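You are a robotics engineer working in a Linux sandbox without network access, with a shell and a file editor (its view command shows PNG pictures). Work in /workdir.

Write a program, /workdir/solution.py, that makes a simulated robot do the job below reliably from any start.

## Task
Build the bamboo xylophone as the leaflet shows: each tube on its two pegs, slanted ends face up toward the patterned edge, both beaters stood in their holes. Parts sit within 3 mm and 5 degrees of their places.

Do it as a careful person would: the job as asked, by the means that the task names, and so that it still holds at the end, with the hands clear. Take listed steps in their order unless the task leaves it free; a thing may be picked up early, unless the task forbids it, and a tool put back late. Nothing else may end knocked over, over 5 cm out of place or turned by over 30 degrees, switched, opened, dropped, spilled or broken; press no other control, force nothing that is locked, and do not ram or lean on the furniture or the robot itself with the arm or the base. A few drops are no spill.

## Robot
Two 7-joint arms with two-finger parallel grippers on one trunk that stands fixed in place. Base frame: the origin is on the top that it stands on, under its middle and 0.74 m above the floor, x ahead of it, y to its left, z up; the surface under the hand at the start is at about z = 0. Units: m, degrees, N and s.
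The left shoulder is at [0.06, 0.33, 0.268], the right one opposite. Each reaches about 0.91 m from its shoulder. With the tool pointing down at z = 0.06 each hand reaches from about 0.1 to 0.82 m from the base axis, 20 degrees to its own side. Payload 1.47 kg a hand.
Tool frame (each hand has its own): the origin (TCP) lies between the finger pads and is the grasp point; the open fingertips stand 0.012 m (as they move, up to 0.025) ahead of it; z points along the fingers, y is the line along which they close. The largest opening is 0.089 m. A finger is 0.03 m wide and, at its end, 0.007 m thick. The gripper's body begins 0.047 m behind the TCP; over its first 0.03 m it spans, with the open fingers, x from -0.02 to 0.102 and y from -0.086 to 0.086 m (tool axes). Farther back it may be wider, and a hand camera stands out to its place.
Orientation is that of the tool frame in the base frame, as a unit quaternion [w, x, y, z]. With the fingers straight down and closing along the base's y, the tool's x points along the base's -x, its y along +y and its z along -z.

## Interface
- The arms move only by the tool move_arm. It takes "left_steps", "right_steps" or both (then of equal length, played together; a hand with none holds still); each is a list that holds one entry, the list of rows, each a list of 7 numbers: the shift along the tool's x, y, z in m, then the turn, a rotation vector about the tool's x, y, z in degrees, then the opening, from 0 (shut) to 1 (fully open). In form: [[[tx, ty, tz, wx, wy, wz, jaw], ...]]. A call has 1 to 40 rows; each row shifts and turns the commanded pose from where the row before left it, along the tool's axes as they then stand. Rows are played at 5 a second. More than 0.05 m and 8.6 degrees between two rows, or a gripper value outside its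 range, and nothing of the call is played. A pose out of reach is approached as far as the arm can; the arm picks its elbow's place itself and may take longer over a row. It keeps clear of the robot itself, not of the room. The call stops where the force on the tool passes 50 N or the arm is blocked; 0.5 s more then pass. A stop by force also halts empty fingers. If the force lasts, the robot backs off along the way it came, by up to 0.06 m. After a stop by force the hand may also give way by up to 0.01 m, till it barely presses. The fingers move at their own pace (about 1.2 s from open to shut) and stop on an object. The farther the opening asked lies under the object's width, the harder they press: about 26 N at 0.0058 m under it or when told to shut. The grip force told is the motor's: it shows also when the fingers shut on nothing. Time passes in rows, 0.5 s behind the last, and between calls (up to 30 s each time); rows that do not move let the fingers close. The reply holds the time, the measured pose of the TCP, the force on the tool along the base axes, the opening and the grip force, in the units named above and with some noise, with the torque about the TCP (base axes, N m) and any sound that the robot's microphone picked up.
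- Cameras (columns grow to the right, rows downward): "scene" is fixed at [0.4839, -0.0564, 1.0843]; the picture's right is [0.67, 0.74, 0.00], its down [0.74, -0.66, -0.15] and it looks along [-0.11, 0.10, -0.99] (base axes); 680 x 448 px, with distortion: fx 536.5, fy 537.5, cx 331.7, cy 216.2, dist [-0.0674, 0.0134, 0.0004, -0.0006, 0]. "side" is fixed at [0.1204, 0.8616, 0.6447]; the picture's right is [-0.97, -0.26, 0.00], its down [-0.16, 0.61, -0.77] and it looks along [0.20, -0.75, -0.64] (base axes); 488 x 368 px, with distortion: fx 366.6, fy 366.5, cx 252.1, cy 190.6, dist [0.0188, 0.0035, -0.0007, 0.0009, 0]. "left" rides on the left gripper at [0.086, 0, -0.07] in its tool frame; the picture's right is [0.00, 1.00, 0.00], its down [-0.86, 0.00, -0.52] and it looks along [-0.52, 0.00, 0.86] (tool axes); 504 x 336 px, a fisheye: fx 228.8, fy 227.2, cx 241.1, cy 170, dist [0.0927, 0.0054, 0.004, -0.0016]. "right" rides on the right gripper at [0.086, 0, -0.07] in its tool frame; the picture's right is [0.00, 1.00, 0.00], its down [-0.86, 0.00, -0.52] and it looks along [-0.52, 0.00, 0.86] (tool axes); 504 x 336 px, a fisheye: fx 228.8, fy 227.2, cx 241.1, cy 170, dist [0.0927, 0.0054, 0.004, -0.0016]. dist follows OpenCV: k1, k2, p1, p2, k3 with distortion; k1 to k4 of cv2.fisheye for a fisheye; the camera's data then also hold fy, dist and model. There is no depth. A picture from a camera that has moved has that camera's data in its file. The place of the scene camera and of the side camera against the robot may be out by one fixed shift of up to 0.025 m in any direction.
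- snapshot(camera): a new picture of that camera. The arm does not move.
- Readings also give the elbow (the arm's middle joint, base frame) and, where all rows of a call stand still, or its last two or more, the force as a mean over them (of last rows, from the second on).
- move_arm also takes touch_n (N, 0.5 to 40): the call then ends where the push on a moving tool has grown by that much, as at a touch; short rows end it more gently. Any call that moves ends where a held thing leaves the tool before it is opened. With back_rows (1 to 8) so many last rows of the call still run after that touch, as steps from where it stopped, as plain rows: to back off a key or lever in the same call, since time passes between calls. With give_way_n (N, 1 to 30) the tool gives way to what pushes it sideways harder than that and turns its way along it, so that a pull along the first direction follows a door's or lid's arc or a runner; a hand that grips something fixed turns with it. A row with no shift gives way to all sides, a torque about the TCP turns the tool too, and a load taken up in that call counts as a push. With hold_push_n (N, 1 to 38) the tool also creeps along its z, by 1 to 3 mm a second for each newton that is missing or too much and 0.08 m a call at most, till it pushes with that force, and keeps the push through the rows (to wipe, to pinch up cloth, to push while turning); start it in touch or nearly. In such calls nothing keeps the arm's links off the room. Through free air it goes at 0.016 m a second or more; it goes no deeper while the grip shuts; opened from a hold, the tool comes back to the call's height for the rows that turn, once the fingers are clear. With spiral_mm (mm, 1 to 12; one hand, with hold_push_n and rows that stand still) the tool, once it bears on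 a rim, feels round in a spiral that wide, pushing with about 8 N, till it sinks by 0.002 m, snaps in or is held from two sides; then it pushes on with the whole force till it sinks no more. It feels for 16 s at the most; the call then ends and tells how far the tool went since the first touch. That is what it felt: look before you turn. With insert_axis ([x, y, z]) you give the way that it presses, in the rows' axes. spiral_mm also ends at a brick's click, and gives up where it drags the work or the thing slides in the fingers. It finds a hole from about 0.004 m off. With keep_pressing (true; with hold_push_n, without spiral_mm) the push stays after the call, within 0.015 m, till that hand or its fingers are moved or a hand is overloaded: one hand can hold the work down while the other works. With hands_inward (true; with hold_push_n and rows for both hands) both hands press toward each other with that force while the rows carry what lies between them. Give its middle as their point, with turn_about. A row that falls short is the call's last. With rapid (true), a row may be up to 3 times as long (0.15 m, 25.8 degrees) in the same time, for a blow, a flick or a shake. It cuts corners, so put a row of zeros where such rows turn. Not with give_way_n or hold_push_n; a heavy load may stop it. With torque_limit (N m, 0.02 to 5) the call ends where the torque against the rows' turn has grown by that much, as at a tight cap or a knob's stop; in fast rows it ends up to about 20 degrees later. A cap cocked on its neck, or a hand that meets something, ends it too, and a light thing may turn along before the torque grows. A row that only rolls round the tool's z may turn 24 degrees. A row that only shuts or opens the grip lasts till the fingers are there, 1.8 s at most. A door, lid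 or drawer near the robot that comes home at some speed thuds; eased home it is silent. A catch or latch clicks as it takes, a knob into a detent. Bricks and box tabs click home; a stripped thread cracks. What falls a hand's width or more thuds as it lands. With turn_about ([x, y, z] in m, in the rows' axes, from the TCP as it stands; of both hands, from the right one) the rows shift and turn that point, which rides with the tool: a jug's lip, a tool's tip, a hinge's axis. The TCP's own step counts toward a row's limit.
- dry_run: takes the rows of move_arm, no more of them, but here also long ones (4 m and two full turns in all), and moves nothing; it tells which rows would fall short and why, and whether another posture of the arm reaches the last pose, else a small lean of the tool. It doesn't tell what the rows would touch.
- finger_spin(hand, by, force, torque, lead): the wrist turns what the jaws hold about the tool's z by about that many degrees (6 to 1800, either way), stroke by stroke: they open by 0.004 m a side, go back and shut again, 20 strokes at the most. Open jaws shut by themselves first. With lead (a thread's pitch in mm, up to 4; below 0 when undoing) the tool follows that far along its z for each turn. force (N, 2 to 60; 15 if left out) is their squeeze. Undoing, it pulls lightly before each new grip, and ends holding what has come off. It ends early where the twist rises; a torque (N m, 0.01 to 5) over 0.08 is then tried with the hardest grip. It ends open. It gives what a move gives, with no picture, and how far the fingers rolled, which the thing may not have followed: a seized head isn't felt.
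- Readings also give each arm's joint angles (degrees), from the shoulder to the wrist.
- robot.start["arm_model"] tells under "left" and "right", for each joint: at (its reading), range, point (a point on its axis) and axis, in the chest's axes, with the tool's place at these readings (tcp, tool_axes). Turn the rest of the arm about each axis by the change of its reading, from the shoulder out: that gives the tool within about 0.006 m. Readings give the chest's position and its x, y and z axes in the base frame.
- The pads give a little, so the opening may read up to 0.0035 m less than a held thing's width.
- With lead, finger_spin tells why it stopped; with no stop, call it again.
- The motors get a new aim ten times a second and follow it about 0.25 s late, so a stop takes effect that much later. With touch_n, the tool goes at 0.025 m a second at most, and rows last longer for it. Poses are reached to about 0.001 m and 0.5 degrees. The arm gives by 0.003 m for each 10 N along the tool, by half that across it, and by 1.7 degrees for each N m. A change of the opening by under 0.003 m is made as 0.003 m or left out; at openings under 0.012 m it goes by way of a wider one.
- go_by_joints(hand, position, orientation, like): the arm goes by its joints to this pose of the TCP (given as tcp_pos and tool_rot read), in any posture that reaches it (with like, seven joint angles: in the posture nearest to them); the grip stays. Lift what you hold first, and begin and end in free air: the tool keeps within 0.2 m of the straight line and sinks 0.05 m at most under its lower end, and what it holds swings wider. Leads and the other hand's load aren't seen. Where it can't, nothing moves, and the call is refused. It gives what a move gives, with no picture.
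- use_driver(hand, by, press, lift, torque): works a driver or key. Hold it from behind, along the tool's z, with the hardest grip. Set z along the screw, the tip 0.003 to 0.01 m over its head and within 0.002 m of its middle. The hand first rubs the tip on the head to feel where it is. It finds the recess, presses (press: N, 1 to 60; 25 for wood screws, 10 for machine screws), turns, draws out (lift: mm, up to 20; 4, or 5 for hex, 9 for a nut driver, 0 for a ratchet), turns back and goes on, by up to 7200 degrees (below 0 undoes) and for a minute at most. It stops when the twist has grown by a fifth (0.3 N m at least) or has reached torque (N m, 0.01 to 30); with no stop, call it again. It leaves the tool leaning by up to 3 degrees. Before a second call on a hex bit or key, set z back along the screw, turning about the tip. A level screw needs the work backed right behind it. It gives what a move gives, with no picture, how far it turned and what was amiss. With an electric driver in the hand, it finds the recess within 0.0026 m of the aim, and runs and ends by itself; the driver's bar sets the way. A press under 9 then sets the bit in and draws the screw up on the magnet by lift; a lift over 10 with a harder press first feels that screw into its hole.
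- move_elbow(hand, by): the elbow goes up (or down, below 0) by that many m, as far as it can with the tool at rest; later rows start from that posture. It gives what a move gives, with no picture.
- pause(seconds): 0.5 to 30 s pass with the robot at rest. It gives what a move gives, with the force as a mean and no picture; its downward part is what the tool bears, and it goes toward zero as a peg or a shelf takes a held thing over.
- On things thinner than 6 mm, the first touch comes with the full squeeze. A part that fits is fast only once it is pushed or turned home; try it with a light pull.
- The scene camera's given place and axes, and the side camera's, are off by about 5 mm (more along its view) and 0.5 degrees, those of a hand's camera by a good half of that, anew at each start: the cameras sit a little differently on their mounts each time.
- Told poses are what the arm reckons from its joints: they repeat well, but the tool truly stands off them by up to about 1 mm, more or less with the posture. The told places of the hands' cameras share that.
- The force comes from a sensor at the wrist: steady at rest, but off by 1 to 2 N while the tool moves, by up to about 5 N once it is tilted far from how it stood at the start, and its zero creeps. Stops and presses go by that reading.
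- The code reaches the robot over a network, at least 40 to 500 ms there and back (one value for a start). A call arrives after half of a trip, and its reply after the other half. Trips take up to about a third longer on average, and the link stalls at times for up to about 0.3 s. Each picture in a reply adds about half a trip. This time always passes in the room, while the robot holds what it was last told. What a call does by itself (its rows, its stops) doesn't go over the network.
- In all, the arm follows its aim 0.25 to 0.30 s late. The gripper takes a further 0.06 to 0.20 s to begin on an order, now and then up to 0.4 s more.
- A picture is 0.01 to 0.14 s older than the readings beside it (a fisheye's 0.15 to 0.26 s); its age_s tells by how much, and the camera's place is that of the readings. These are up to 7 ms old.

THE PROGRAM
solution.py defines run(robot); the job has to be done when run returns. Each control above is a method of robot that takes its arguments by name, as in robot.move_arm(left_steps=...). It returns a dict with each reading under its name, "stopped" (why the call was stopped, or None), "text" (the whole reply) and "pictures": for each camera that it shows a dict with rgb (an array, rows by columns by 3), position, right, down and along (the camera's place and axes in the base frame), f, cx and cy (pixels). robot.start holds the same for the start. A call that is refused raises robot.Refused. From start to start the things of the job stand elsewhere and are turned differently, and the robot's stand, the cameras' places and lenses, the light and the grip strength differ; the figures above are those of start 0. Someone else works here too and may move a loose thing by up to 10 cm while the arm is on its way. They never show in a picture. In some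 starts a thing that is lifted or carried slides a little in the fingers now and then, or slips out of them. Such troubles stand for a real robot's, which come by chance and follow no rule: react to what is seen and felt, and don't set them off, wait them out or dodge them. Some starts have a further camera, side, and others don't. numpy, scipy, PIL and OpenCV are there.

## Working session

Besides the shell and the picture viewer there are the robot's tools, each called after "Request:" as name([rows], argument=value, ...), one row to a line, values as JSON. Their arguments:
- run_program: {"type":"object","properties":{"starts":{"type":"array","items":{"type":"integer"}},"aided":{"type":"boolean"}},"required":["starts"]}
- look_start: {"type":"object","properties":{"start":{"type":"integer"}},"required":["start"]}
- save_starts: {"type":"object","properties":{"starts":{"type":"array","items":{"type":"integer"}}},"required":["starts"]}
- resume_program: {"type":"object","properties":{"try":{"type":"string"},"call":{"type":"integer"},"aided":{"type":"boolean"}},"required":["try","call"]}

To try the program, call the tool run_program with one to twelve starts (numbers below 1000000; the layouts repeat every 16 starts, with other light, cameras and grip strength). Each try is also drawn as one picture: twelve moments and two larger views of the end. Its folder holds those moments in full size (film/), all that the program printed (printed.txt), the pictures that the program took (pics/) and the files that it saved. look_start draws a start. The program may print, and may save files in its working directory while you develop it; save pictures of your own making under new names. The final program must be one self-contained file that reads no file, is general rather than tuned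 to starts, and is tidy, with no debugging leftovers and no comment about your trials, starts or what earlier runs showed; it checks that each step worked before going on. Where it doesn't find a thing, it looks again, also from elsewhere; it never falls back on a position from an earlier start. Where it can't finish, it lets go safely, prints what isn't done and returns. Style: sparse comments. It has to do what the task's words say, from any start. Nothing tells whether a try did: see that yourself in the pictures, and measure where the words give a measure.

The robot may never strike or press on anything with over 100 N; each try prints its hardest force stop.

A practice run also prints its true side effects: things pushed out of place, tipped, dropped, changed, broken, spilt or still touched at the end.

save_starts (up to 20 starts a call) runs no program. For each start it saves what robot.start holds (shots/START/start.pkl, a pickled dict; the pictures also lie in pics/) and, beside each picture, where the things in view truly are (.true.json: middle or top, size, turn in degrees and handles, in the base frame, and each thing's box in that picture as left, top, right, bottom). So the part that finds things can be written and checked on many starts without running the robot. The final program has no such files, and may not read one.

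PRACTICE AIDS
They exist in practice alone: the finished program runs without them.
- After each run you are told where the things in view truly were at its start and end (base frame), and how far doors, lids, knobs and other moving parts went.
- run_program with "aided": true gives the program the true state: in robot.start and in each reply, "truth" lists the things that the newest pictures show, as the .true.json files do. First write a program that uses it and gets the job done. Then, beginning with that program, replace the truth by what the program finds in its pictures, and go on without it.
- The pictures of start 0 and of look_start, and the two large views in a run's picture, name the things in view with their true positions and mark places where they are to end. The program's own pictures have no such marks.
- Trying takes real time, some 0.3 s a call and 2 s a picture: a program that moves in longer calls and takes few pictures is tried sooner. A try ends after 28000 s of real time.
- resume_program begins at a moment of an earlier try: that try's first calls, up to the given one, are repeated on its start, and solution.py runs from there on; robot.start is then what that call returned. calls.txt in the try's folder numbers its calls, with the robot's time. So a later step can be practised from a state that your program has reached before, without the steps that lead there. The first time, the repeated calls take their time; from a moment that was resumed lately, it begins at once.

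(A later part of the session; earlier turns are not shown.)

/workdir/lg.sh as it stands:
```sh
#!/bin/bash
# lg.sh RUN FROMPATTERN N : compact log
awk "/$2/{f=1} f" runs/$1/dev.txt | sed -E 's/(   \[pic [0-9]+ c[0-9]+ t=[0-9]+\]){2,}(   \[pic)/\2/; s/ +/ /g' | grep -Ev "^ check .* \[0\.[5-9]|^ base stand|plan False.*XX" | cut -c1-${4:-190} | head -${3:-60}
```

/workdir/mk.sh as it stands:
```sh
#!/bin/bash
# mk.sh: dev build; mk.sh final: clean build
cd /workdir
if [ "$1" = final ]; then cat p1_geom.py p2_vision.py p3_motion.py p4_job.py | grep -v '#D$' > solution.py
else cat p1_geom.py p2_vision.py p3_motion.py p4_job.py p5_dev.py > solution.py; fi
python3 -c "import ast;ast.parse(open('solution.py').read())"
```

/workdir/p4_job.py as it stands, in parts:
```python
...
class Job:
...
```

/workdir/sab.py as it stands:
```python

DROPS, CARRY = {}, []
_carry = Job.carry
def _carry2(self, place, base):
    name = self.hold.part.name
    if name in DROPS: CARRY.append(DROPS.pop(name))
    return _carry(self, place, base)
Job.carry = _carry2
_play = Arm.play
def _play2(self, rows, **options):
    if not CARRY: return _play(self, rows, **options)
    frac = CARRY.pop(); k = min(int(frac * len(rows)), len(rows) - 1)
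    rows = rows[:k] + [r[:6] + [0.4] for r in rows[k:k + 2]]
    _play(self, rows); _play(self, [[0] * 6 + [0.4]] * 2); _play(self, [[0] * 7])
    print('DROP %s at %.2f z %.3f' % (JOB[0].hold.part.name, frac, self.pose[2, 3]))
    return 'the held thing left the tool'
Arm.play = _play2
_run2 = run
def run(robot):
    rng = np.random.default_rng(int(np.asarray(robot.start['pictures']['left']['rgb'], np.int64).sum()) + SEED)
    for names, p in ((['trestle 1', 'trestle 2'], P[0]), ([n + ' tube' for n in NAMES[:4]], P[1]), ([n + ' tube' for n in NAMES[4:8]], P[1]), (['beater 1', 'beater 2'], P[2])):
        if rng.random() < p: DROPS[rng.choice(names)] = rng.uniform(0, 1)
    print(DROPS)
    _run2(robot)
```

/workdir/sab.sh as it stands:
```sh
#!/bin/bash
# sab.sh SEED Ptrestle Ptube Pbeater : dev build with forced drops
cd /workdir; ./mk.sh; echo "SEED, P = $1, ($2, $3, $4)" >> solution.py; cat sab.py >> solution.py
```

Request:
resume_program(try="028_start6", call=544, aided=true)

```text
start 6: the program ran to its end; ended at 876 s after 51 calls; force stops 0; side effects: none; picture: runs/030_start6/film.png
truly, at the start (base frame, m): xylophone board middle [0.377, 0.101, 0.009], turned -82.0 degrees; trestle middle [0.356, -0.26, 0.07], turned -84.0 degrees; beater middle [0.344, -0.136, 0.063], turned -84.0 degrees; trestle middle [0.404, -0.255, 0.07], turned -84.0 degrees; beater middle [0.392, -0.131, 0.063], turned -84.0 degrees; pink banded bamboo tube middle [0.209, 0.291, 0.009], turned -54.0 degrees; purple banded bamboo tube middle [0.194, -0.027, 0.009], turned 24.0 degrees; blue banded bamboo tube middle [0.539, 0.035, 0.009], turned 158.0 degrees; teal banded bamboo tube middle [0.198, 0.568, 0.009], turned -62.0 degrees; green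 banded bamboo tube middle [0.113, -0.175, 0.009], turned 101.0 degrees; yellow banded bamboo tube middle [0.168, 0.137, 0.009], turned 11.0 degrees; orange banded bamboo tube middle [0.355, 0.449, 0.009], turned -74.0 degrees; red banded bamboo tube middle [0.284, 0.37, 0.009], turned -87.0 degrees; lantern leaflet middle [0.551, -0.28, 0.133], turned 90.0 degrees; grooved post middle [0.715, 0.275, 0.073], turned 90.0 degrees; xylophone leaflet middle [0.559, 0.48, 0.133], turned -90.0 degrees
truly, at the end (base frame, m): xylophone board middle [0.377, 0.102, 0.009], turned -82.0 degrees; trestle middle [0.338, 0.095, 0.07], turned -89.0 degrees; beater middle [0.344, -0.136, 0.063], turned -84.0 degrees; trestle middle [0.417, 0.107, 0.07], turned -75.0 degrees; beater middle [0.392, -0.131, 0.063], turned -84.0 degrees; pink banded bamboo tube middle [0.363, 0.199, 0.066], turned -82.0 degrees; purple banded bamboo tube middle [0.368, 0.171, 0.074], turned -82.0 degrees; blue banded bamboo tube middle [0.372, 0.144, 0.082], turned -82.0 degrees; teal banded bamboo tube middle [0.376, 0.116, 0.09], turned -82.0 degrees; green banded bamboo tube middle [0.38, 0.089, 0.098], turned -82.0 degrees; yellow banded bamboo tube middle [0.384, 0.061, 0.106], turned -82.0 degrees; orange banded bamboo tube middle [0.388, 0.033, 0.114], turned -82.0 degrees; red banded bamboo tube middle [0.284, 0.37, 0.009], turned -87.0 degrees; trestle stand middle [0.378, -0.244, 0.009], turned -84.0 degrees; lantern base middle [0.7, 0.1, 0.011], turned 90.0 degrees; lantern leaflet middle [0.551, -0.28, 0.133], turned 90.0 degrees

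cpu 4 pics 10
```

```bash
cd /workdir && cat >> sab.py <<'E'
_seat = Job.seat
def _seat2(self, part):
    if P[1] < 0 and part in self.tubes:
        if P[2] > 0: return
        raise SystemExit
    return _seat(self, part)
Job.seat = _seat2
_todo = Job.to_do
Job.to_do = lambda self: [p for p in _todo(self) if not (P[1] < 0 and p in self.tubes)]
E
./sab.sh 1 1 -1 1
```

```text
(no output)
```

Request:
run_program(starts=[7,8,9,10], aided=true)

```text
start 7: the program ran to its end; ended at 1846 s after 961 calls; force stops 0; side effects: none; picture: runs/031_start7/film.png
truly, at the start (base frame, m): xylophone board middle [0.405, 0.033, 0.009], turned 174.0 degrees; trestle middle [0.33, -0.287, 0.07], turned -101.0 degrees; beater middle [0.354, -0.165, 0.063], turned -101.0 degrees; trestle middle [0.377, -0.296, 0.07], turned -101.0 degrees; beater middle [0.401, -0.174, 0.063], turned -101.0 degrees; pink banded bamboo tube middle [0.16, 0.2, 0.009], turned -63.0 degrees; purple banded bamboo tube middle [0.205, -0.241, 0.009], turned 180.0 degrees; blue banded bamboo tube middle [0.327, 0.195, 0.009], turned 75.0 degrees; teal banded bamboo tube middle [0.259, 0.438, 0.009], turned -97.0 degrees; green banded bamboo tube middle [0.186, -0.019, 0.009], turned 32.0 degrees; yellow banded bamboo tube middle [0.346, 0.261, 0.009], turned -89.0 degrees; orange banded bamboo tube middle [0.165, 0.532, 0.009], turned 100.0 degrees; red banded bamboo tube middle [0.318, 0.37, 0.009], turned -79.0 degrees; lantern leaflet middle [0.551, -0.33, 0.133], turned 90.0 degrees; trestle stand middle [0.356, -0.278, 0.009], turned -101.0 degrees; xylophone leaflet middle [0.558, 0.381, 0.133], turned -93.0 degrees
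truly, at the end (base frame, m): xylophone board middle [0.405, 0.033, 0.009], turned 174.0 degrees; trestle middle [0.408, 0.073, 0.07], turned 168.0 degrees; beater middle [0.434, -0.153, 0.008], turned 59.0 degrees; trestle middle [0.4, -0.007, 0.07], turned -179.0 degrees; beater middle [0.529, -0.005, 0.063], turned -146.0 degrees; pink banded bamboo tube middle [0.16, 0.2, 0.009], turned -63.0 degrees; purple banded bamboo tube middle [0.205, -0.241, 0.009], turned 180.0 degrees; blue banded bamboo tube middle [0.327, 0.195, 0.009], turned 75.0 degrees; teal banded bamboo tube middle [0.259, 0.438, 0.009], turned -97.0 degrees; green banded bamboo tube middle [0.186, -0.019, 0.009], turned 32.0 degrees; yellow banded bamboo tube middle [0.346, 0.261, 0.009], turned -89.0 degrees; orange banded bamboo tube middle [0.165, 0.532, 0.009], turned 100.0 degrees; red banded bamboo tube middle [0.318, 0.37, 0.009], turned -79.0 degrees
{np.str_('trestle 2'): 0.12892439767588337, np.str_('beater 2'): 0.35132723390040665}
the beater 2 cannot be taken to its seat from where it lies; looking again
the beater 2 cannot be taken to its seat from where it lies; looking again
the beater 2 cannot be taken to its seat from where it lies; looking again
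the beater 2 cannot be taken to its seat from where it lies; looking again
the beater 2 cannot be taken to its seat from where it lies; looking again
the beater 2 cannot be taken to its seat from where it lies; looking again
the beater 2 cannot be taken to its seat from where it lies; looking again
Not in place: beater 2.
cpu 301 pics 262

start 8: the program ran to its end; ended at 11997 s after 8170 calls; force stops 0; side effects: none; picture: runs/031_start8/film.png
truly, at the start (base frame, m): xylophone board middle [0.42, 0.11, 0.009], turned 91.0 degrees; trestle middle [0.365, -0.261, 0.07], turned -88.0 degrees; beater middle [0.363, -0.137, 0.063], turned -88.0 degrees; trestle middle [0.413, -0.26, 0.07], turned -88.0 degrees; beater middle [0.411, -0.135, 0.063], turned -88.0 degrees; pink banded bamboo tube middle [0.197, 0.474, 0.009], turned 74.0 degrees; purple banded bamboo tube middle [0.219, -0.046, 0.009], turned -3.0 degrees; blue banded bamboo tube middle [0.295, 0.311, 0.009], turned -110.0 degrees; teal banded bamboo tube middle [0.312, 0.533, 0.009], turned -93.0 degrees; green banded bamboo tube middle [0.192, -0.194, 0.009], turned -68.0 degrees; yellow banded bamboo tube middle [0.147, 0.174, 0.009], turned 33.0 degrees; orange banded bamboo tube middle [0.346, 0.608, 0.009], turned 75.0 degrees; red banded bamboo tube middle [0.319, 0.385, 0.009], turned -99.0 degrees; lantern leaflet middle [0.551, -0.28, 0.133], turned 90.0 degrees; trestle stand middle [0.389, -0.247, 0.009], turned -88.0 degrees; lantern roof middle [0.75, -0.08, 0.031], turned 90.0 degrees
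truly, at the end (base frame, m): xylophone board middle [0.42, 0.11, 0.009], turned 91.0 degrees; trestle middle [0.12, -0.052, 0.007], turned -90.0 degrees; beater middle [0.363, -0.137, 0.063], turned -88.0 degrees; trestle middle [0.38, 0.111, 0.07], turned 97.0 degrees; beater middle [0.411, -0.135, 0.063], turned -88.0 degrees; pink banded bamboo tube middle [0.197, 0.474, 0.009], turned 74.0 degrees; purple banded bamboo tube middle [0.219, -0.046, 0.009], turned -3.0 degrees; blue banded bamboo tube middle [0.295, 0.311, 0.009], turned -110.0 degrees; teal banded bamboo tube middle [0.312, 0.533, 0.009], turned -93.0 degrees; green banded bamboo tube middle [0.192, -0.194, 0.009], turned -68.0 degrees; yellow banded bamboo tube middle [0.147, 0.174, 0.009], turned 33.0 degrees; orange banded bamboo tube middle [0.346, 0.608, 0.009], turned 75.0 degrees; red banded bamboo tube middle [0.319, 0.385, 0.009], turned -99.0 degrees
{np.str_('trestle 2'): 0.5830674400383832, np.str_('beater 1'): 0.3610866249480006}
the trestle 2 cannot be taken to its seat from where it lies; looking again
the trestle 2 cannot be taken to its seat from where it lies; looking again
the trestle 2 cannot be taken to its seat from where it lies; looking again
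the trestle 2 cannot be taken to its seat from where it lies; looking again
the trestle 2 cannot be taken to its seat from where it lies; looking again
the trestle 2 cannot be taken to its seat from where it lies; looking again
the trestle 2 cannot be taken to its seat from where it lies; looking again
Not in place: trestle 2, beater 1, beater 2.
cpu 1436 pics 1635

start 9: the program ran to its end; ended at 2791 s after 1363 calls; force stops 0; side effects: none; picture: runs/031_start9/film.png
truly, at the start (base frame, m): xylophone board middle [0.452, -0.009, 0.009], turned 0.0 degrees; trestle middle [0.342, -0.331, 0.07], turned -94.0 degrees; beater middle [0.353, -0.207, 0.063], turned -94.0 degrees; trestle middle [0.39, -0.335, 0.07], turned -94.0 degrees; beater middle [0.401, -0.211, 0.063], turned -94.0 degrees; pink banded bamboo tube middle [0.312, 0.53, 0.009], turned -77.0 degrees; purple banded bamboo tube middle [0.216, -0.314, 0.009], turned -98.0 degrees; blue banded bamboo tube middle [0.244, 0.11, 0.009], turned -90.0 degrees; teal banded bamboo tube middle [0.252, 0.411, 0.009], turned -170.0 degrees; green banded bamboo tube middle [0.159, -0.155, 0.009], turned 0.0 degrees; yellow banded bamboo tube middle [0.209, -0.009, 0.009], turned 174.0 degrees; orange banded bamboo tube middle [0.264, 0.293, 0.009], turned -84.0 degrees; red banded bamboo tube middle [0.204, 0.231, 0.009], turned -98.0 degrees; trestle stand middle [0.367, -0.32, 0.009], turned -94.0 degrees; lantern leaflet middle [0.551, -0.38, 0.133], turned 90.0 degrees; lantern base middle [0.7, 0.0, 0.011], turned 90.0 degrees
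truly, at the end (base frame, m): xylophone board middle [0.452, -0.009, 0.009], turned 0.0 degrees; trestle middle [0.342, -0.331, 0.07], turned -94.0 degrees; beater middle [0.35, -0.205, 0.063], turned -94.0 degrees; trestle middle [0.325, -0.207, 0.045], turned -34.0 degrees; beater middle [0.396, -0.209, 0.063], turned -108.0 degrees; pink banded bamboo tube middle [0.312, 0.53, 0.009], turned -77.0 degrees; purple banded bamboo tube middle [0.216, -0.314, 0.009], turned -98.0 degrees; blue banded bamboo tube middle [0.244, 0.11, 0.009], turned -90.0 degrees; teal banded bamboo tube middle [0.252, 0.411, 0.009], turned -170.0 degrees; green banded bamboo tube middle [0.159, -0.155, 0.009], turned 0.0 degrees; yellow banded bamboo tube middle [0.209, -0.009, 0.009], turned 174.0 degrees; orange banded bamboo tube middle [0.264, 0.293, 0.009], turned -84.0 degrees; red banded bamboo tube middle [0.204, 0.231, 0.009], turned -98.0 degrees
{np.str_('trestle 1'): 0.42587939140204334, np.str_('beater 2'): 0.8601193879145097}
the trestle 1 cannot be taken to its seat from where it lies; looking again
the trestle 1 cannot be taken to its seat from where it lies; looking again
the trestle 1 cannot be taken to its seat from where it lies; looking again
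the trestle 1 cannot be taken to its seat from where it lies; looking again
the trestle 1 cannot be taken to its seat from where it lies; looking again
the trestle 1 cannot be taken to its seat from where it lies; looking again
the trestle 1 cannot be taken to its seat from where it lies; looking again
Not in place: trestle 1, trestle 2, beater 1, beater 2.
cpu 567 pics 348

start 10: the program ran to its end; ended at 2363 s after 1494 calls; force stops 0; side effects: none; picture: runs/031_start10/film.png
truly, at the start (base frame, m): xylophone board middle [0.456, -0.213, 0.009], turned -175.0 degrees; trestle middle [0.269, -0.531, 0.07], turned -111.0 degrees; beater middle [0.315, -0.415, 0.063], turned -111.0 degrees; trestle middle [0.314, -0.548, 0.07], turned -111.0 degrees; beater middle [0.359, -0.432, 0.063], turned -111.0 degrees; pink banded bamboo tube middle [0.176, 0.056, 0.009], turned -138.0 degrees; purple banded bamboo tube middle [0.221, -0.337, 0.009], turned 95.0 degrees; blue banded bamboo tube middle [0.158, -0.122, 0.009], turned 1.0 degrees; teal banded bamboo tube middle [0.186, 0.201, 0.009], turned -139.0 degrees; green banded bamboo tube middle [0.052, -0.497, 0.009], turned -163.0 degrees; yellow banded bamboo tube middle [0.417, -0.061, 0.009], turned 86.0 degrees; orange banded bamboo tube middle [0.343, 0.073, 0.009], turned -97.0 degrees; red banded bamboo tube middle [0.348, 0.013, 0.009], turned -92.0 degrees; xylophone leaflet middle [0.559, 0.18, 0.133], turned -90.0 degrees; trestle stand middle [0.296, -0.527, 0.009], turned -111.0 degrees; grooved post middle [0.715, -0.025, 0.073], turned 90.0 degrees
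truly, at the end (base frame, m): xylophone board middle [0.456, -0.213, 0.009], turned -175.0 degrees; trestle middle [0.458, -0.253, 0.07], turned -169.0 degrees; beater middle [0.315, -0.415, 0.063], turned -111.0 degrees; trestle middle [0.451, -0.174, 0.07], turned 178.0 degrees; beater middle [0.373, -0.338, 0.016], turned -175.0 degrees; pink banded bamboo tube middle [0.176, 0.056, 0.009], turned -138.0 degrees; purple banded bamboo tube middle [0.221, -0.337, 0.009], turned 95.0 degrees; blue banded bamboo tube middle [0.158, -0.122, 0.009], turned 1.0 degrees; teal banded bamboo tube middle [0.186, 0.201, 0.009], turned -139.0 degrees; green banded bamboo tube middle [0.052, -0.497, 0.009], turned -163.0 degrees; yellow banded bamboo tube middle [0.417, -0.061, 0.009], turned 86.0 degrees; orange banded bamboo tube middle [0.343, 0.073, 0.009], turned -97.0 degrees; red banded bamboo tube middle [0.348, 0.013, 0.009], turned -92.0 degrees
{np.str_('trestle 1'): 0.3713003485820803, np.str_('beater 1'): 0.15280594538056258}
the beater 1 cannot be taken to its seat from where it lies; looking again
the beater 1 cannot be taken to its seat from where it lies; looking again
the beater 1 cannot be taken to its seat from where it lies; looking again
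the beater 1 cannot be taken to its seat from where it lies; looking again
the beater 1 cannot be taken to its seat from where it lies; looking again
the beater 1 cannot be taken to its seat from where it lies; looking again
the beater 1 cannot be taken to its seat from where it lies; looking again
Not in place: beater 1, beater 2.
cpu 314 pics 389
```

```bash
cd /workdir; ./lg.sh 031_start7 "DROP trestle" 26 200; echo ......; ./lg.sh 031_start7 "DROP beater" 24 200
```

```text
DROP trestle 2 at 0.13 z 0.220
 off [ -2.11 326.9 -100.24 -85.59 0.02 0.37] the held thing left the tool
the left arm stopped: the held thing left the tool; looking again
 [pic 26 c123 t=218]the trestle 2 slipped out
 off [-0.69 -0.19 1.9 0. -0.07 -0.09] None
 [pic 32 c147 t=263] base board [-0.62 0.01 0.05 0.12 0.01 0.03] [0.86 0.71 0.6 ]
 found stand 0.69 [ 355.42 -274.13 1.79 -103.67 0.12 -0.03] [0.29 0.93 0.18] [0.29 0.93 0.18] [0.37 0. 0. ]
 found stand 0.48 [ 356.08 -274.77 1.45 -103.17 0.05 -0.06] [0.3 0.85 0.19] [0.37 0. 0. ] [0.3 0.85 0.19]
 found stand 0.48 [ 356.04 -274.7 1.46 -103.2 0.06 -0.06] [0.29 0.85 0.19] [0.37 0. 0. ] [0.29 0.85 0.19]
 candidate trestle 2 0.67 [ 379.35 -320.74 87.29 104.07 -13.55 145.16]
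 [pic 36 c164 t=295] located trestle 2 0.71 [ 343.86 -274.06 44.49 -100.25 -0.53 -109.33] tilt 109 [0.82 0.61 0.78]
== trestle 2 294.6 273.2
 options 0 0
 options 8 190
 plan False right [ -4.35 0. 22.75 180. 10. 180. ] 4.09 [ 45.51 -28.89 -36.55 112.9 -13.09 99.57 -157. ] [ 11.9 0.26 -32.65 148.46 -15.22 36.43 -53.08] height 0.18
 [pic 37 c172 t=321] check trestle 2 [ 0.11 -0.22 -0.01 0.12 -0.49 0.31] [0.75 0.55 0.91] [ 0.13 -0.19 0.57]
 [pic 38 c175 t=325] check trestle 2 [-1.13 0.66 -0.13 -0.74 -0.73 -0.14] [0.71 0.52 0.89] [-0.14 0.34 0.11]
 at pick [-0.67 0.38 -0.04 0.18 -0.04 -0.04] [-0.2 0.2 -0.3]
 gripped 0.0129 [-0.2 -0.2 -0.1] [-0.58 0.56 0.28 0.18 -0.15 -0.05]
 [pic 39 c182 t=335] held [ 1.62 -0.21 5.45 -0.36 5. -1.67] [0.74 0.5 0.91] 0.0129
 [pic 40 c186 t=347] held [ 0.17 -0.15 -0.88 0.06 -0.92 0.21] [0.52 0.5 0.58] 0.0129
 laid [-0.3 -0.32 -2.42 0.03 -0.31 -0.29] [-0.4 -0.3 0.2]
 [pic 41 c191 t=356] check trestle 2 [-1.02 -0.15 -2.35 -0.34 0.49 -0.53] [0.81 0.6 0.92] [ 0.2 0.65 -3.23]
== trestle 2 356.4 273.2
 options 6 4
 plan True right [ 11.9 0. 22.14 180. -55. 180. ] 2.75 [ -57.93 -21.42 -11.35 127.27 45.91 97.83 -116. ] [-86.18 -64.06 121.1 68.33 31. 101.76 -39.15] height 0.35
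......
DROP beater 2 at 0.35 z 0.260
 off [ 30.59 165.81 -99.52 2.97 -0.65 -2.6 ] the held thing left the tool
the right arm stopped: the held thing left the tool; looking again
 [pic 107 c454 t=757]the beater 2 slipped out
 [pic 115 c482 t=801] base board [-0.5 0.83 0.12 0.4 -0.01 0.01] [0.84 0.54 0.77]
 candidate beater 2 1.01 [ 400.98 -102.57 12.46 32.19 -7.1 92.59]
 located beater 2 1.03 [ 400.6 -100.66 4.69 -173.14 -77.41 -64.73] tilt 85 [0.88 0.81 0.9 ]
== beater 2 782.0 810.8
 options 0 0
 options 0 0
the beater 2 cannot be taken to its seat from where it lies; looking again
 [pic 121 c502 t=848] base board [-0.1 -0.2 -0.16 0.02 0.02 0. ] [0.84 0.53 0.75]
 candidate beater 2 1.03 [399.12 -99.5 5.05 32.38 2.73 87.32]
 located beater 2 1.04 [ 400.88 -100.65 1.6 32.28 -5.67 84.19] tilt 84 [0.92 0.85 0.85]
== beater 2 834.4 855.0
 options 0 0
 options 0 0
the beater 2 cannot be taken to its seat from where it lies; looking again
 [pic 129 c528 t=902] base board [ 0.14 0.28 0.08 -0.06 -0.01 -0.02] [0.82 0.54 0.73]
 candidate beater 2 1.03 [397.89 -97.62 5.95 6.26 79.26 63.77]
 located beater 2 1.02 [ 401.44 -100.44 2.95 -171.26 -76.84 -66.94] tilt 85 [0.87 0.89 0.88]
== beater 2 882.8 910.5
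 options 0 0
 options 0 0
```

```bash
cd /workdir && ./lg.sh 031_start8 "DROP trestle" 45 200
```

```text
DROP trestle 2 at 0.58 z 0.144
 off [ 225.94 89.31 -24.69 -116.36 -0.12 0.03] the held thing left the tool
the right arm stopped: the held thing left the tool; looking again
 [pic 26 c123 t=212]the trestle 2 slipped out
 off [-0.5 1.95 0.11 0. 0.02 0.11] None
 [pic 32 c145 t=246] base board [-0.14 -0.45 0.15 0.22 0.03 -0.01] [0.83 0.67 0.92]
 candidate trestle 2 0.79 [ 380.99 -95.26 -41.84 -170.12 8.89 40.02]
 [pic 36 c162 t=277] located trestle 2 0.87 [ 383.66 -123.77 8.71 -163.72 2.03 82.9 ] tilt 83 [0.88 0.67 0.97]
== trestle 2 277.2 254.6
 options 12 0
 options 28 390
 plan False left [ 4.35 0. 22.75 180. -10. 180. ] 2.01 [139.54 0.57 -79.96 94.16 1.27 82.92 -14. ] [160.51 38.14 -75.29 136.17 43.21 40.99 53.74] height 0.11
 [pic 37 c171 t=307] check trestle 2 [-0.18 -0.51 -0.24 0.21 -0.11 0.16] [0.95 0.48 0.91] [ 0.37 0.23 -0.37]
 [pic 38 c174 t=311] check trestle 2 [ 0.1 0.07 -0.43 -0.07 -0.08 -0.27] [0.93 0.53 0.89] [-0.05 0.01 -0.07]
 at pick [ 0.23 -0.76 -0.44 0.32 0.15 -0.02] [0.1 0.2 0.1]
 gripped 0.0128 [0.1 0.2 0.2] [ 0.14 -0.79 -0.54 0.16 0.15 -0.01]
 [pic 39 c181 t=320] held [ 0.59 -0.27 -1.19 -0.44 -1.07 -0.24] [0.81 0.62 0.88] 0.0128
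 [pic 40 c185 t=328] held [-0.37 0.14 0.2 -0.04 0.07 0.25] [0.85 0.66 0.91] 0.0128
 laid [ 0.22 0.79 0.44 0.14 0.21 -0.3 ] [ 0.3 -0.1 1. ]
 [pic 41 c190 t=337] check trestle 2 [ 0.51 -0.32 -0.1 -0.11 0.39 1.91] [0.89 0.7 0.88] [-0.37 0.41 -2.62]
== trestle 2 295.3 336.8
 options 0 0
 options 24 350
 plan False left [ -0. 0. 20.53 180. 0. 180. ] 0.05 [ 76.89 -9.39 2.43 103.78 -0.19 85.49 79. ] [ 77. 14.24 2.89 131.24 -1.24 34.54 80.82] height 0.06
 no planned way up
 [pic 42 c196 t=349] check trestle 2 [-0.09 -0.18 0.23 0.05 0.04 0.08] [0.91 0.62 0.91] [0.03 0.16 0.11]
 [pic 43 c199 t=353] check trestle 2 [-0.05 0.16 0.02 -0.03 0.07 -0.03] [0.84 0.64 0.88] [ 0.08 -0.14 0.03]
 at pick [ 0.64 0.33 -0.04 0.18 -0.25 0.11] [-0.1 0.1 0. ]
 gripped 0.0128 [-0.1 0.3 -0.1] [ 0.64 0.23 -0.04 0.17 -0.24 -0. ]
 [pic 44 c206 t=362] held [-0.33 -0.23 1.03 -0.2 1.1 0.37] [0.79 0.67 0.91] 0.0128
 [pic 45 c210 t=366] held [ 0.1 -0.02 -0.15 0. -0.03 -0. ] [0.8 0.67 0.91] 0.0128
 laid [ 0.42 -0.5 -0.4 0.03 -0.06 0.04] [-0.1 0.3 0.7]
 [pic 46 c215 t=375] check trestle 2 [-0.28 -0.39 -0.18 0.21 0.29 0.19] [0.87 0.63 0.74] [ 0.02 0.29 -0.54]
== trestle 2 295.3 374.9
 options 12 0
 options 36 486
 plan False left [ -0. 0. 20.53 180. 0. 180. ] 0.06 [77.28 -3.82 2.54 97.9 -0.05 85.88 80. ] [ 76.12 5.29 2.27 143.76 -0.41 30.95 78.73] height 0.06
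 [pic 47 c222 t=385] check trestle 2 [ 0.01 0.05 -0.05 -0.11 0.24 -0.05] [0.92 0.6 0.88] [ 0.12 -0. -0.1 ]
 [pic 48 c225 t=390] check trestle 2 [ 0.46 0.47 0. -0.17 0.22 -0.07] [0.81 0.65 0.91] [-0.26 -0.4 -0.01]
 at pick [ 1.03 0.27 -0.26 -0.2 0.12 0.23] [0.1 0.4 0.3]
 gripped 0.0128 [-0.1 0.3 -0.1] [ 0.93 0.07 0.03 -0.2 0.12 0.12]
 [pic 49 c232 t=398] held [-0.26 -0.29 1.25 0.18 0.96 0.32] [0.79 0.64 0.91] 0.0128
 [pic 50 c236 t=403] held [ 0.03 0. 0.05 -0.02 0.04 0.07] [0.76 0.62 0.91] 0.0128
 laid [ 0.46 -0.18 0.06 -0.08 0.19 -0.04] [-0.4 0.6 0.9]
 [pic 51 c241 t=411] check trestle 2 [-0.13 0.06 -0.08 -0.09 0.26 -0.13] [0.87 0.61 0.86] [ 0.24 -0.02 -0.04]
```

```bash
cd /workdir && ./lg.sh 031_start7 "plan True right . 11.9" 22 170; echo .....; ./lg.sh 031_start9 "DROP trestle" 14 170; echo .....;  ./lg.sh 031_start10 "DROP trestle" 60 150 | grep -v "^ base\|^ off\|found stand"
```

```text
 plan True right [ 11.9 0. 22.14 180. -55. 180. ] 2.75 [ -57.93 -21.42 -11.35 127.27 45.91 97.83 -116. ] [-86.18 -64.06 121.1 68.33 31. 101.76 -39.15] height 0.35
 [pic 42 c198 t=368] check trestle 2 [ 1.63 -0.35 -0.1 0.24 0.13 -0.18] [0.79 0.78 0.59] [-1.11 -0.76 -0.38]
 [pic 43 c201 t=372] check trestle 2 [ 0.04 0.17 0. -0.08 0.12 -0.14] [0.82 0.79 0.71] [-0.01 -0.18 -0.23]
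 at pick [ 0.53 0.53 -0.95 -0.03 -0.22 0.18] [-0.6 -0.4 0.1]
 gripped 0.0129 [-0.4 -0.2 -0.6] [ 0.48 0.17 -0.67 -0.24 0.22 -0.03]
 [pic 44 c208 t=382] held [-0.07 -0.85 2.15 -0.17 0.28 -0.67] [0.77 0.9 0.72] 0.0129
 [pic 45 c213 t=398] held [-0.24 -0.27 0.27 -0.01 -1.01 -0.15] [0.72 0.77 0.83] 0.0129
 base board [-0.31 -0.08 0.68 0.08 0.17 -0.01] [0.88 0.94 0. ]
 align [-1.29 16.28 26.25 -0.15 -0.07 0.77]
 [pic 46 c216 t=402] held [ 0.07 -0.74 1.91 0.02 0.22 -0.45] [0.71 0.79 0.83] 0.0129
 base board [ 0.58 -0.13 -0.37 -0.08 -0.08 -0.01] [0.81 0.93 0. ]
 align [ 0.81 0.34 18.87 -0.65 0.09 -0.3 ]
 down 0.0 0.0 [-0.47 -1.13 11.66] [-0.4 0.2 0.3] stopped in row 6 (right hand): the force on the tool changed by as much as was a
 [pic 47 c220 t=408] held [-0.06 -0.2 0.66 -0.21 0.04 -0.16] [0.72 0.79 0.83] 0.0129
 is at [ 0.02 0.34 12.02 -0.16 0.43 -0.39]
 [pic 48 c223 t=412] held [-0.03 -0.4 0.53 0.02 -0.11 -0.1 ] [0.66 0.83 0.83] 0.0129
 base board [-0.59 0.09 0.18 0.05 0.12 0.01] [0.88 0.92 0. ]
 align [ 0.74 -0.03 27.1 -0.35 -0.03 0.34]
 [pic 49 c226 t=416] held [-0.01 -0.33 0.64 0.02 0.16 -0.11] [0.66 0.79 0.83] 0.0129
 base board [ 0.07 0.03 0.06 0.02 -0.05 -0.02] [0.77 0.86 0. ]
 align [ 0.19 -0.48 18.08 0. -0.08 0.12]
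 down 0.0 0.0 [ 0.28 0.02 11.15] [-0.3 -0.1 0.3] stopped in row 6 (right hand): the force on the tool changed by as much as was a
.....
DROP trestle 1 at 0.43 z 0.243
 off [ 81.95 -164.31 -125.34 48.57 0.16 0.15] the held thing left the tool
the right arm stopped: the held thing left the tool; looking again
 [pic 19 c89 t=170]the trestle 1 slipped out
 [pic 25 c111 t=206] base board [ 0.38 -0.17 0.01 0.02 0.02 -0. ] [0.99 0.99 0. ]
 candidate trestle 1 0.63 [ 309.19 -235.51 -14.57 -37.32 -54.51 -28.03]
 [pic 29 c128 t=241] located trestle 1 0.53 [ 346.97 -131.82 -9.33 -46.5 -63.24 59.53] tilt 77 [0.14 0.11 0.06]
 candidate trestle 1 0.59 [ 252.13 -123.32 21.61 51.46 -74.2 72.84]
 [pic 33 c146 t=279] located trestle 1 0.73 [ 365.42 -156.62 18.79 -34.14 -15.07 66.92] tilt 68 [0.77 0.57 0.93]
== trestle 1 279.4 216.4
 options 0 0
 options 0 0
the trestle 1 cannot be taken to its seat from where it lies; looking again
 [pic 41 c173 t=334] base board [ 0.49 0.29 0.05 -0.02 -0.01 -0.01] [0.98 0.99 0. ]
.....
DROP trestle 1 at 0.37 z 0.243
the right arm stopped: the held thing left the tool; looking again
 [pic 19 c89 t=148]the trestle 1 slipped out
 [pic 25 c111 t=180] base board [ 0.3 0.13 0.16 -0.05 0.04 0. ] [0.95 0.93 0. ]
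 candidate trestle 1 0.82 [ 389.76 -464.96 165.03 131.16 69.85 -124.11]
 [pic 29 c128 t=208] located trestle 1 0.64 [ 366.53 -404.39 20.25 -152.35 -5.54 -91.58] tilt 92 [0.85 0.72 0.89]
== trestle 1 207.8 188.7
 options 6 8
 options 6 48
 plan False right [ 2.07 0. 24.61 180. -35. 180. ] 1.63 [ -51.93 3.93 9.19 90.17 12.87 120.17 -157. ] [ -55.42 24.26 4.46 112.99 20.46 72.33 -152.32] 
 [pic 30 c136 t=233] check trestle 1 [ 0.08 0.04 0.61 0.01 -0.26 0.13] [0.84 0.74 0.9 ] [ 0.11 -0.08 0.89]
 [pic 31 c139 t=237] check trestle 1 [ 0.29 -0.25 0.08 -0.06 -0.2 0.05] [0.79 0.79 0.9 ] [-0.07 -0.47 0.22]
 at pick [ 0.05 0.34 0.5 -0.04 0.2 0.13] [0.3 0.1 0. ]
 gripped 0.0127 [0.3 0.1 0.1] [-0.05 0.38 0.43 -0.04 0.2 0.13]
 [pic 32 c146 t=246] held [-0.18 -0.44 -0.02 1.73 3.71 -8.4 ] [0.9 0.59 0.86] 0.0127
 [pic 33 c150 t=253] held [-0.44 -0.58 1.19 -0.68 0.82 -0.99] [0.89 0.71 0.86] 0.0127
 laid [-1.49 -0.51 4.55 -0.05 -0.05 -0.28] [0.1 0.3 0.7]
 [pic 34 c155 t=261] check trestle 1 [-5.17 -0.89 -0.79 -2.42 0.26 3.58] [0.8 0.67 0.52] [-1.81 2.26 3.45]
== trestle 1 260.8 188.7
 options 6 8
 plan True right [ 7.09 0. 23.81 180. -45. 180. ] 1.02 [ -64.88 28.19 7.1 61.38 26.2 126.64 -136. ] [-66.68 -53.23 107.02 122.64 15.55 71.07 -64.16] h
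 [pic 35 c162 t=270] check trestle 1 [ 3.75 1.11 -0.86 1.27 0.47 -0.08] [0.72 0.83 0.79] [ 1.58 -2.24 -1.18]
 [pic 36 c165 t=274] check trestle 1 [-0.54 0.33 -3.37 -0.09 1.12 1.23] [0.82 0.82 0.87] [ 0.32 0.47 -2.38]
 at pick [ 0.54 0.38 0.8 -0.06 0.2 -0.09] [ 0.4 0.3 -0.1]
 gripped 0.0121 [ 0.2 0.3 -0.2] [ 0.33 0.29 0.72 -0.06 0.2 -0.09]
 [pic 37 c172 t=283] held [-0.26 -1.32 -1.84 0.02 -0.95 -0.48] [0.85 0.89 0.83] 0.0121
 [pic 38 c176 t=294] held [-0.19 0.02 -0.5 -0.01 -0.48 -0.33] [0.78 0.82 0.72] 0.0121
 align [-1.29 16.59 25.94 -0.52 0.24 0.59]
 [pic 39 c179 t=298] held [ 0.01 0.08 -0.13 0.01 0.17 0.06] [0.75 0.75 0.83] 0.0121
 align [ 0.13 0.26 17.01 0.12 -0.03 -0.09]
 down 0.0 0.0 [-0.28 -0.69 10.69] [0.2 0.3 0. ] stopped in row 5 (right hand): the force on the tool changed by as much as was a
 [pic 40 c183 t=303] held [-0.03 -0.06 0.02 0.25 -0.16 0.1 ] [0.77 0.79 0.83] 0.0121
 is at [ 0.56 0.44 10.28 0.21 -0.28 0.07]
 [pic 41 c186 t=307] held [-0.08 -0.06 0.19 0.02 0.07 -0.04] [0.77 0.79 0.83] 0.0121
 align [ 0.38 -1.23 26.44 0.11 -0.27 0.05]
 [pic 42 c189 t=312] held [ 0.09 0.12 -0.11 0.05 0.18 0.03] [0.77 0.79 0.83] 0.0121
 align [ 0.46 -2.09 17.9 0.08 -0.34 -0.1 ]
 down 0.0 0.0 [ 0.1 -0.13 10.46] [ 0.2 0.1 -0.1] stopped in row 6 (right hand): the force on the tool changed by as much as was a
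 [pic 43 c193 t=317] held [ 0.1 -0.02 -0.05 0.24 0.06 0.16] [0.78 0.79 0.83] 0.0121
 is at [-0.21 -0.13 10.72 0.25 0.11 0. ]
 [pic 44 c196 t=322] held [ 0.02 0.08 -0.73 0.02 -0.43 0.14] [0.84 0.79 0.83] 0.0121
 align [ 0.23 2.79 26.77 -0.05 -0.42 0.63]
 [pic 45 c199 t=325] held [ 0.06 0.11 -0.12 0.03 0.18 0.05] [0.79 0.75 0.83] 0.0121
 align [ 0.1 1.35 17.94 -0.12 -0.36 -0.16]
 down 0.0013 0.0 [ 0.38 -1.01 10.64] [ 0.2 0.4 -0.2] stopped in row 6 (right hand): the force on the tool changed by as much as was a
 [pic 46 c203 t=330] held [-0.07 -0.27 0.63 -0.44 -0.18 -0.26] [0.79 0.75 0.83] 0.0121
 is at [-0.32 2.56 11.17 -0.44 0.38 0.44]
 [pic 47 c206 t=335] held [-0.13 -0.15 -0.31 -0.06 -0.42 0.08] [0.8 0.79 0.83] 0.0121
 align [ 0.55 0.75 27.27 -0.25 0.52 0.12]
 [pic 48 c209 t=338] held [-0.07 0.15 0.43 0.01 0.55 -0.06] [0.76 0.75 0.83] 0.0121
```

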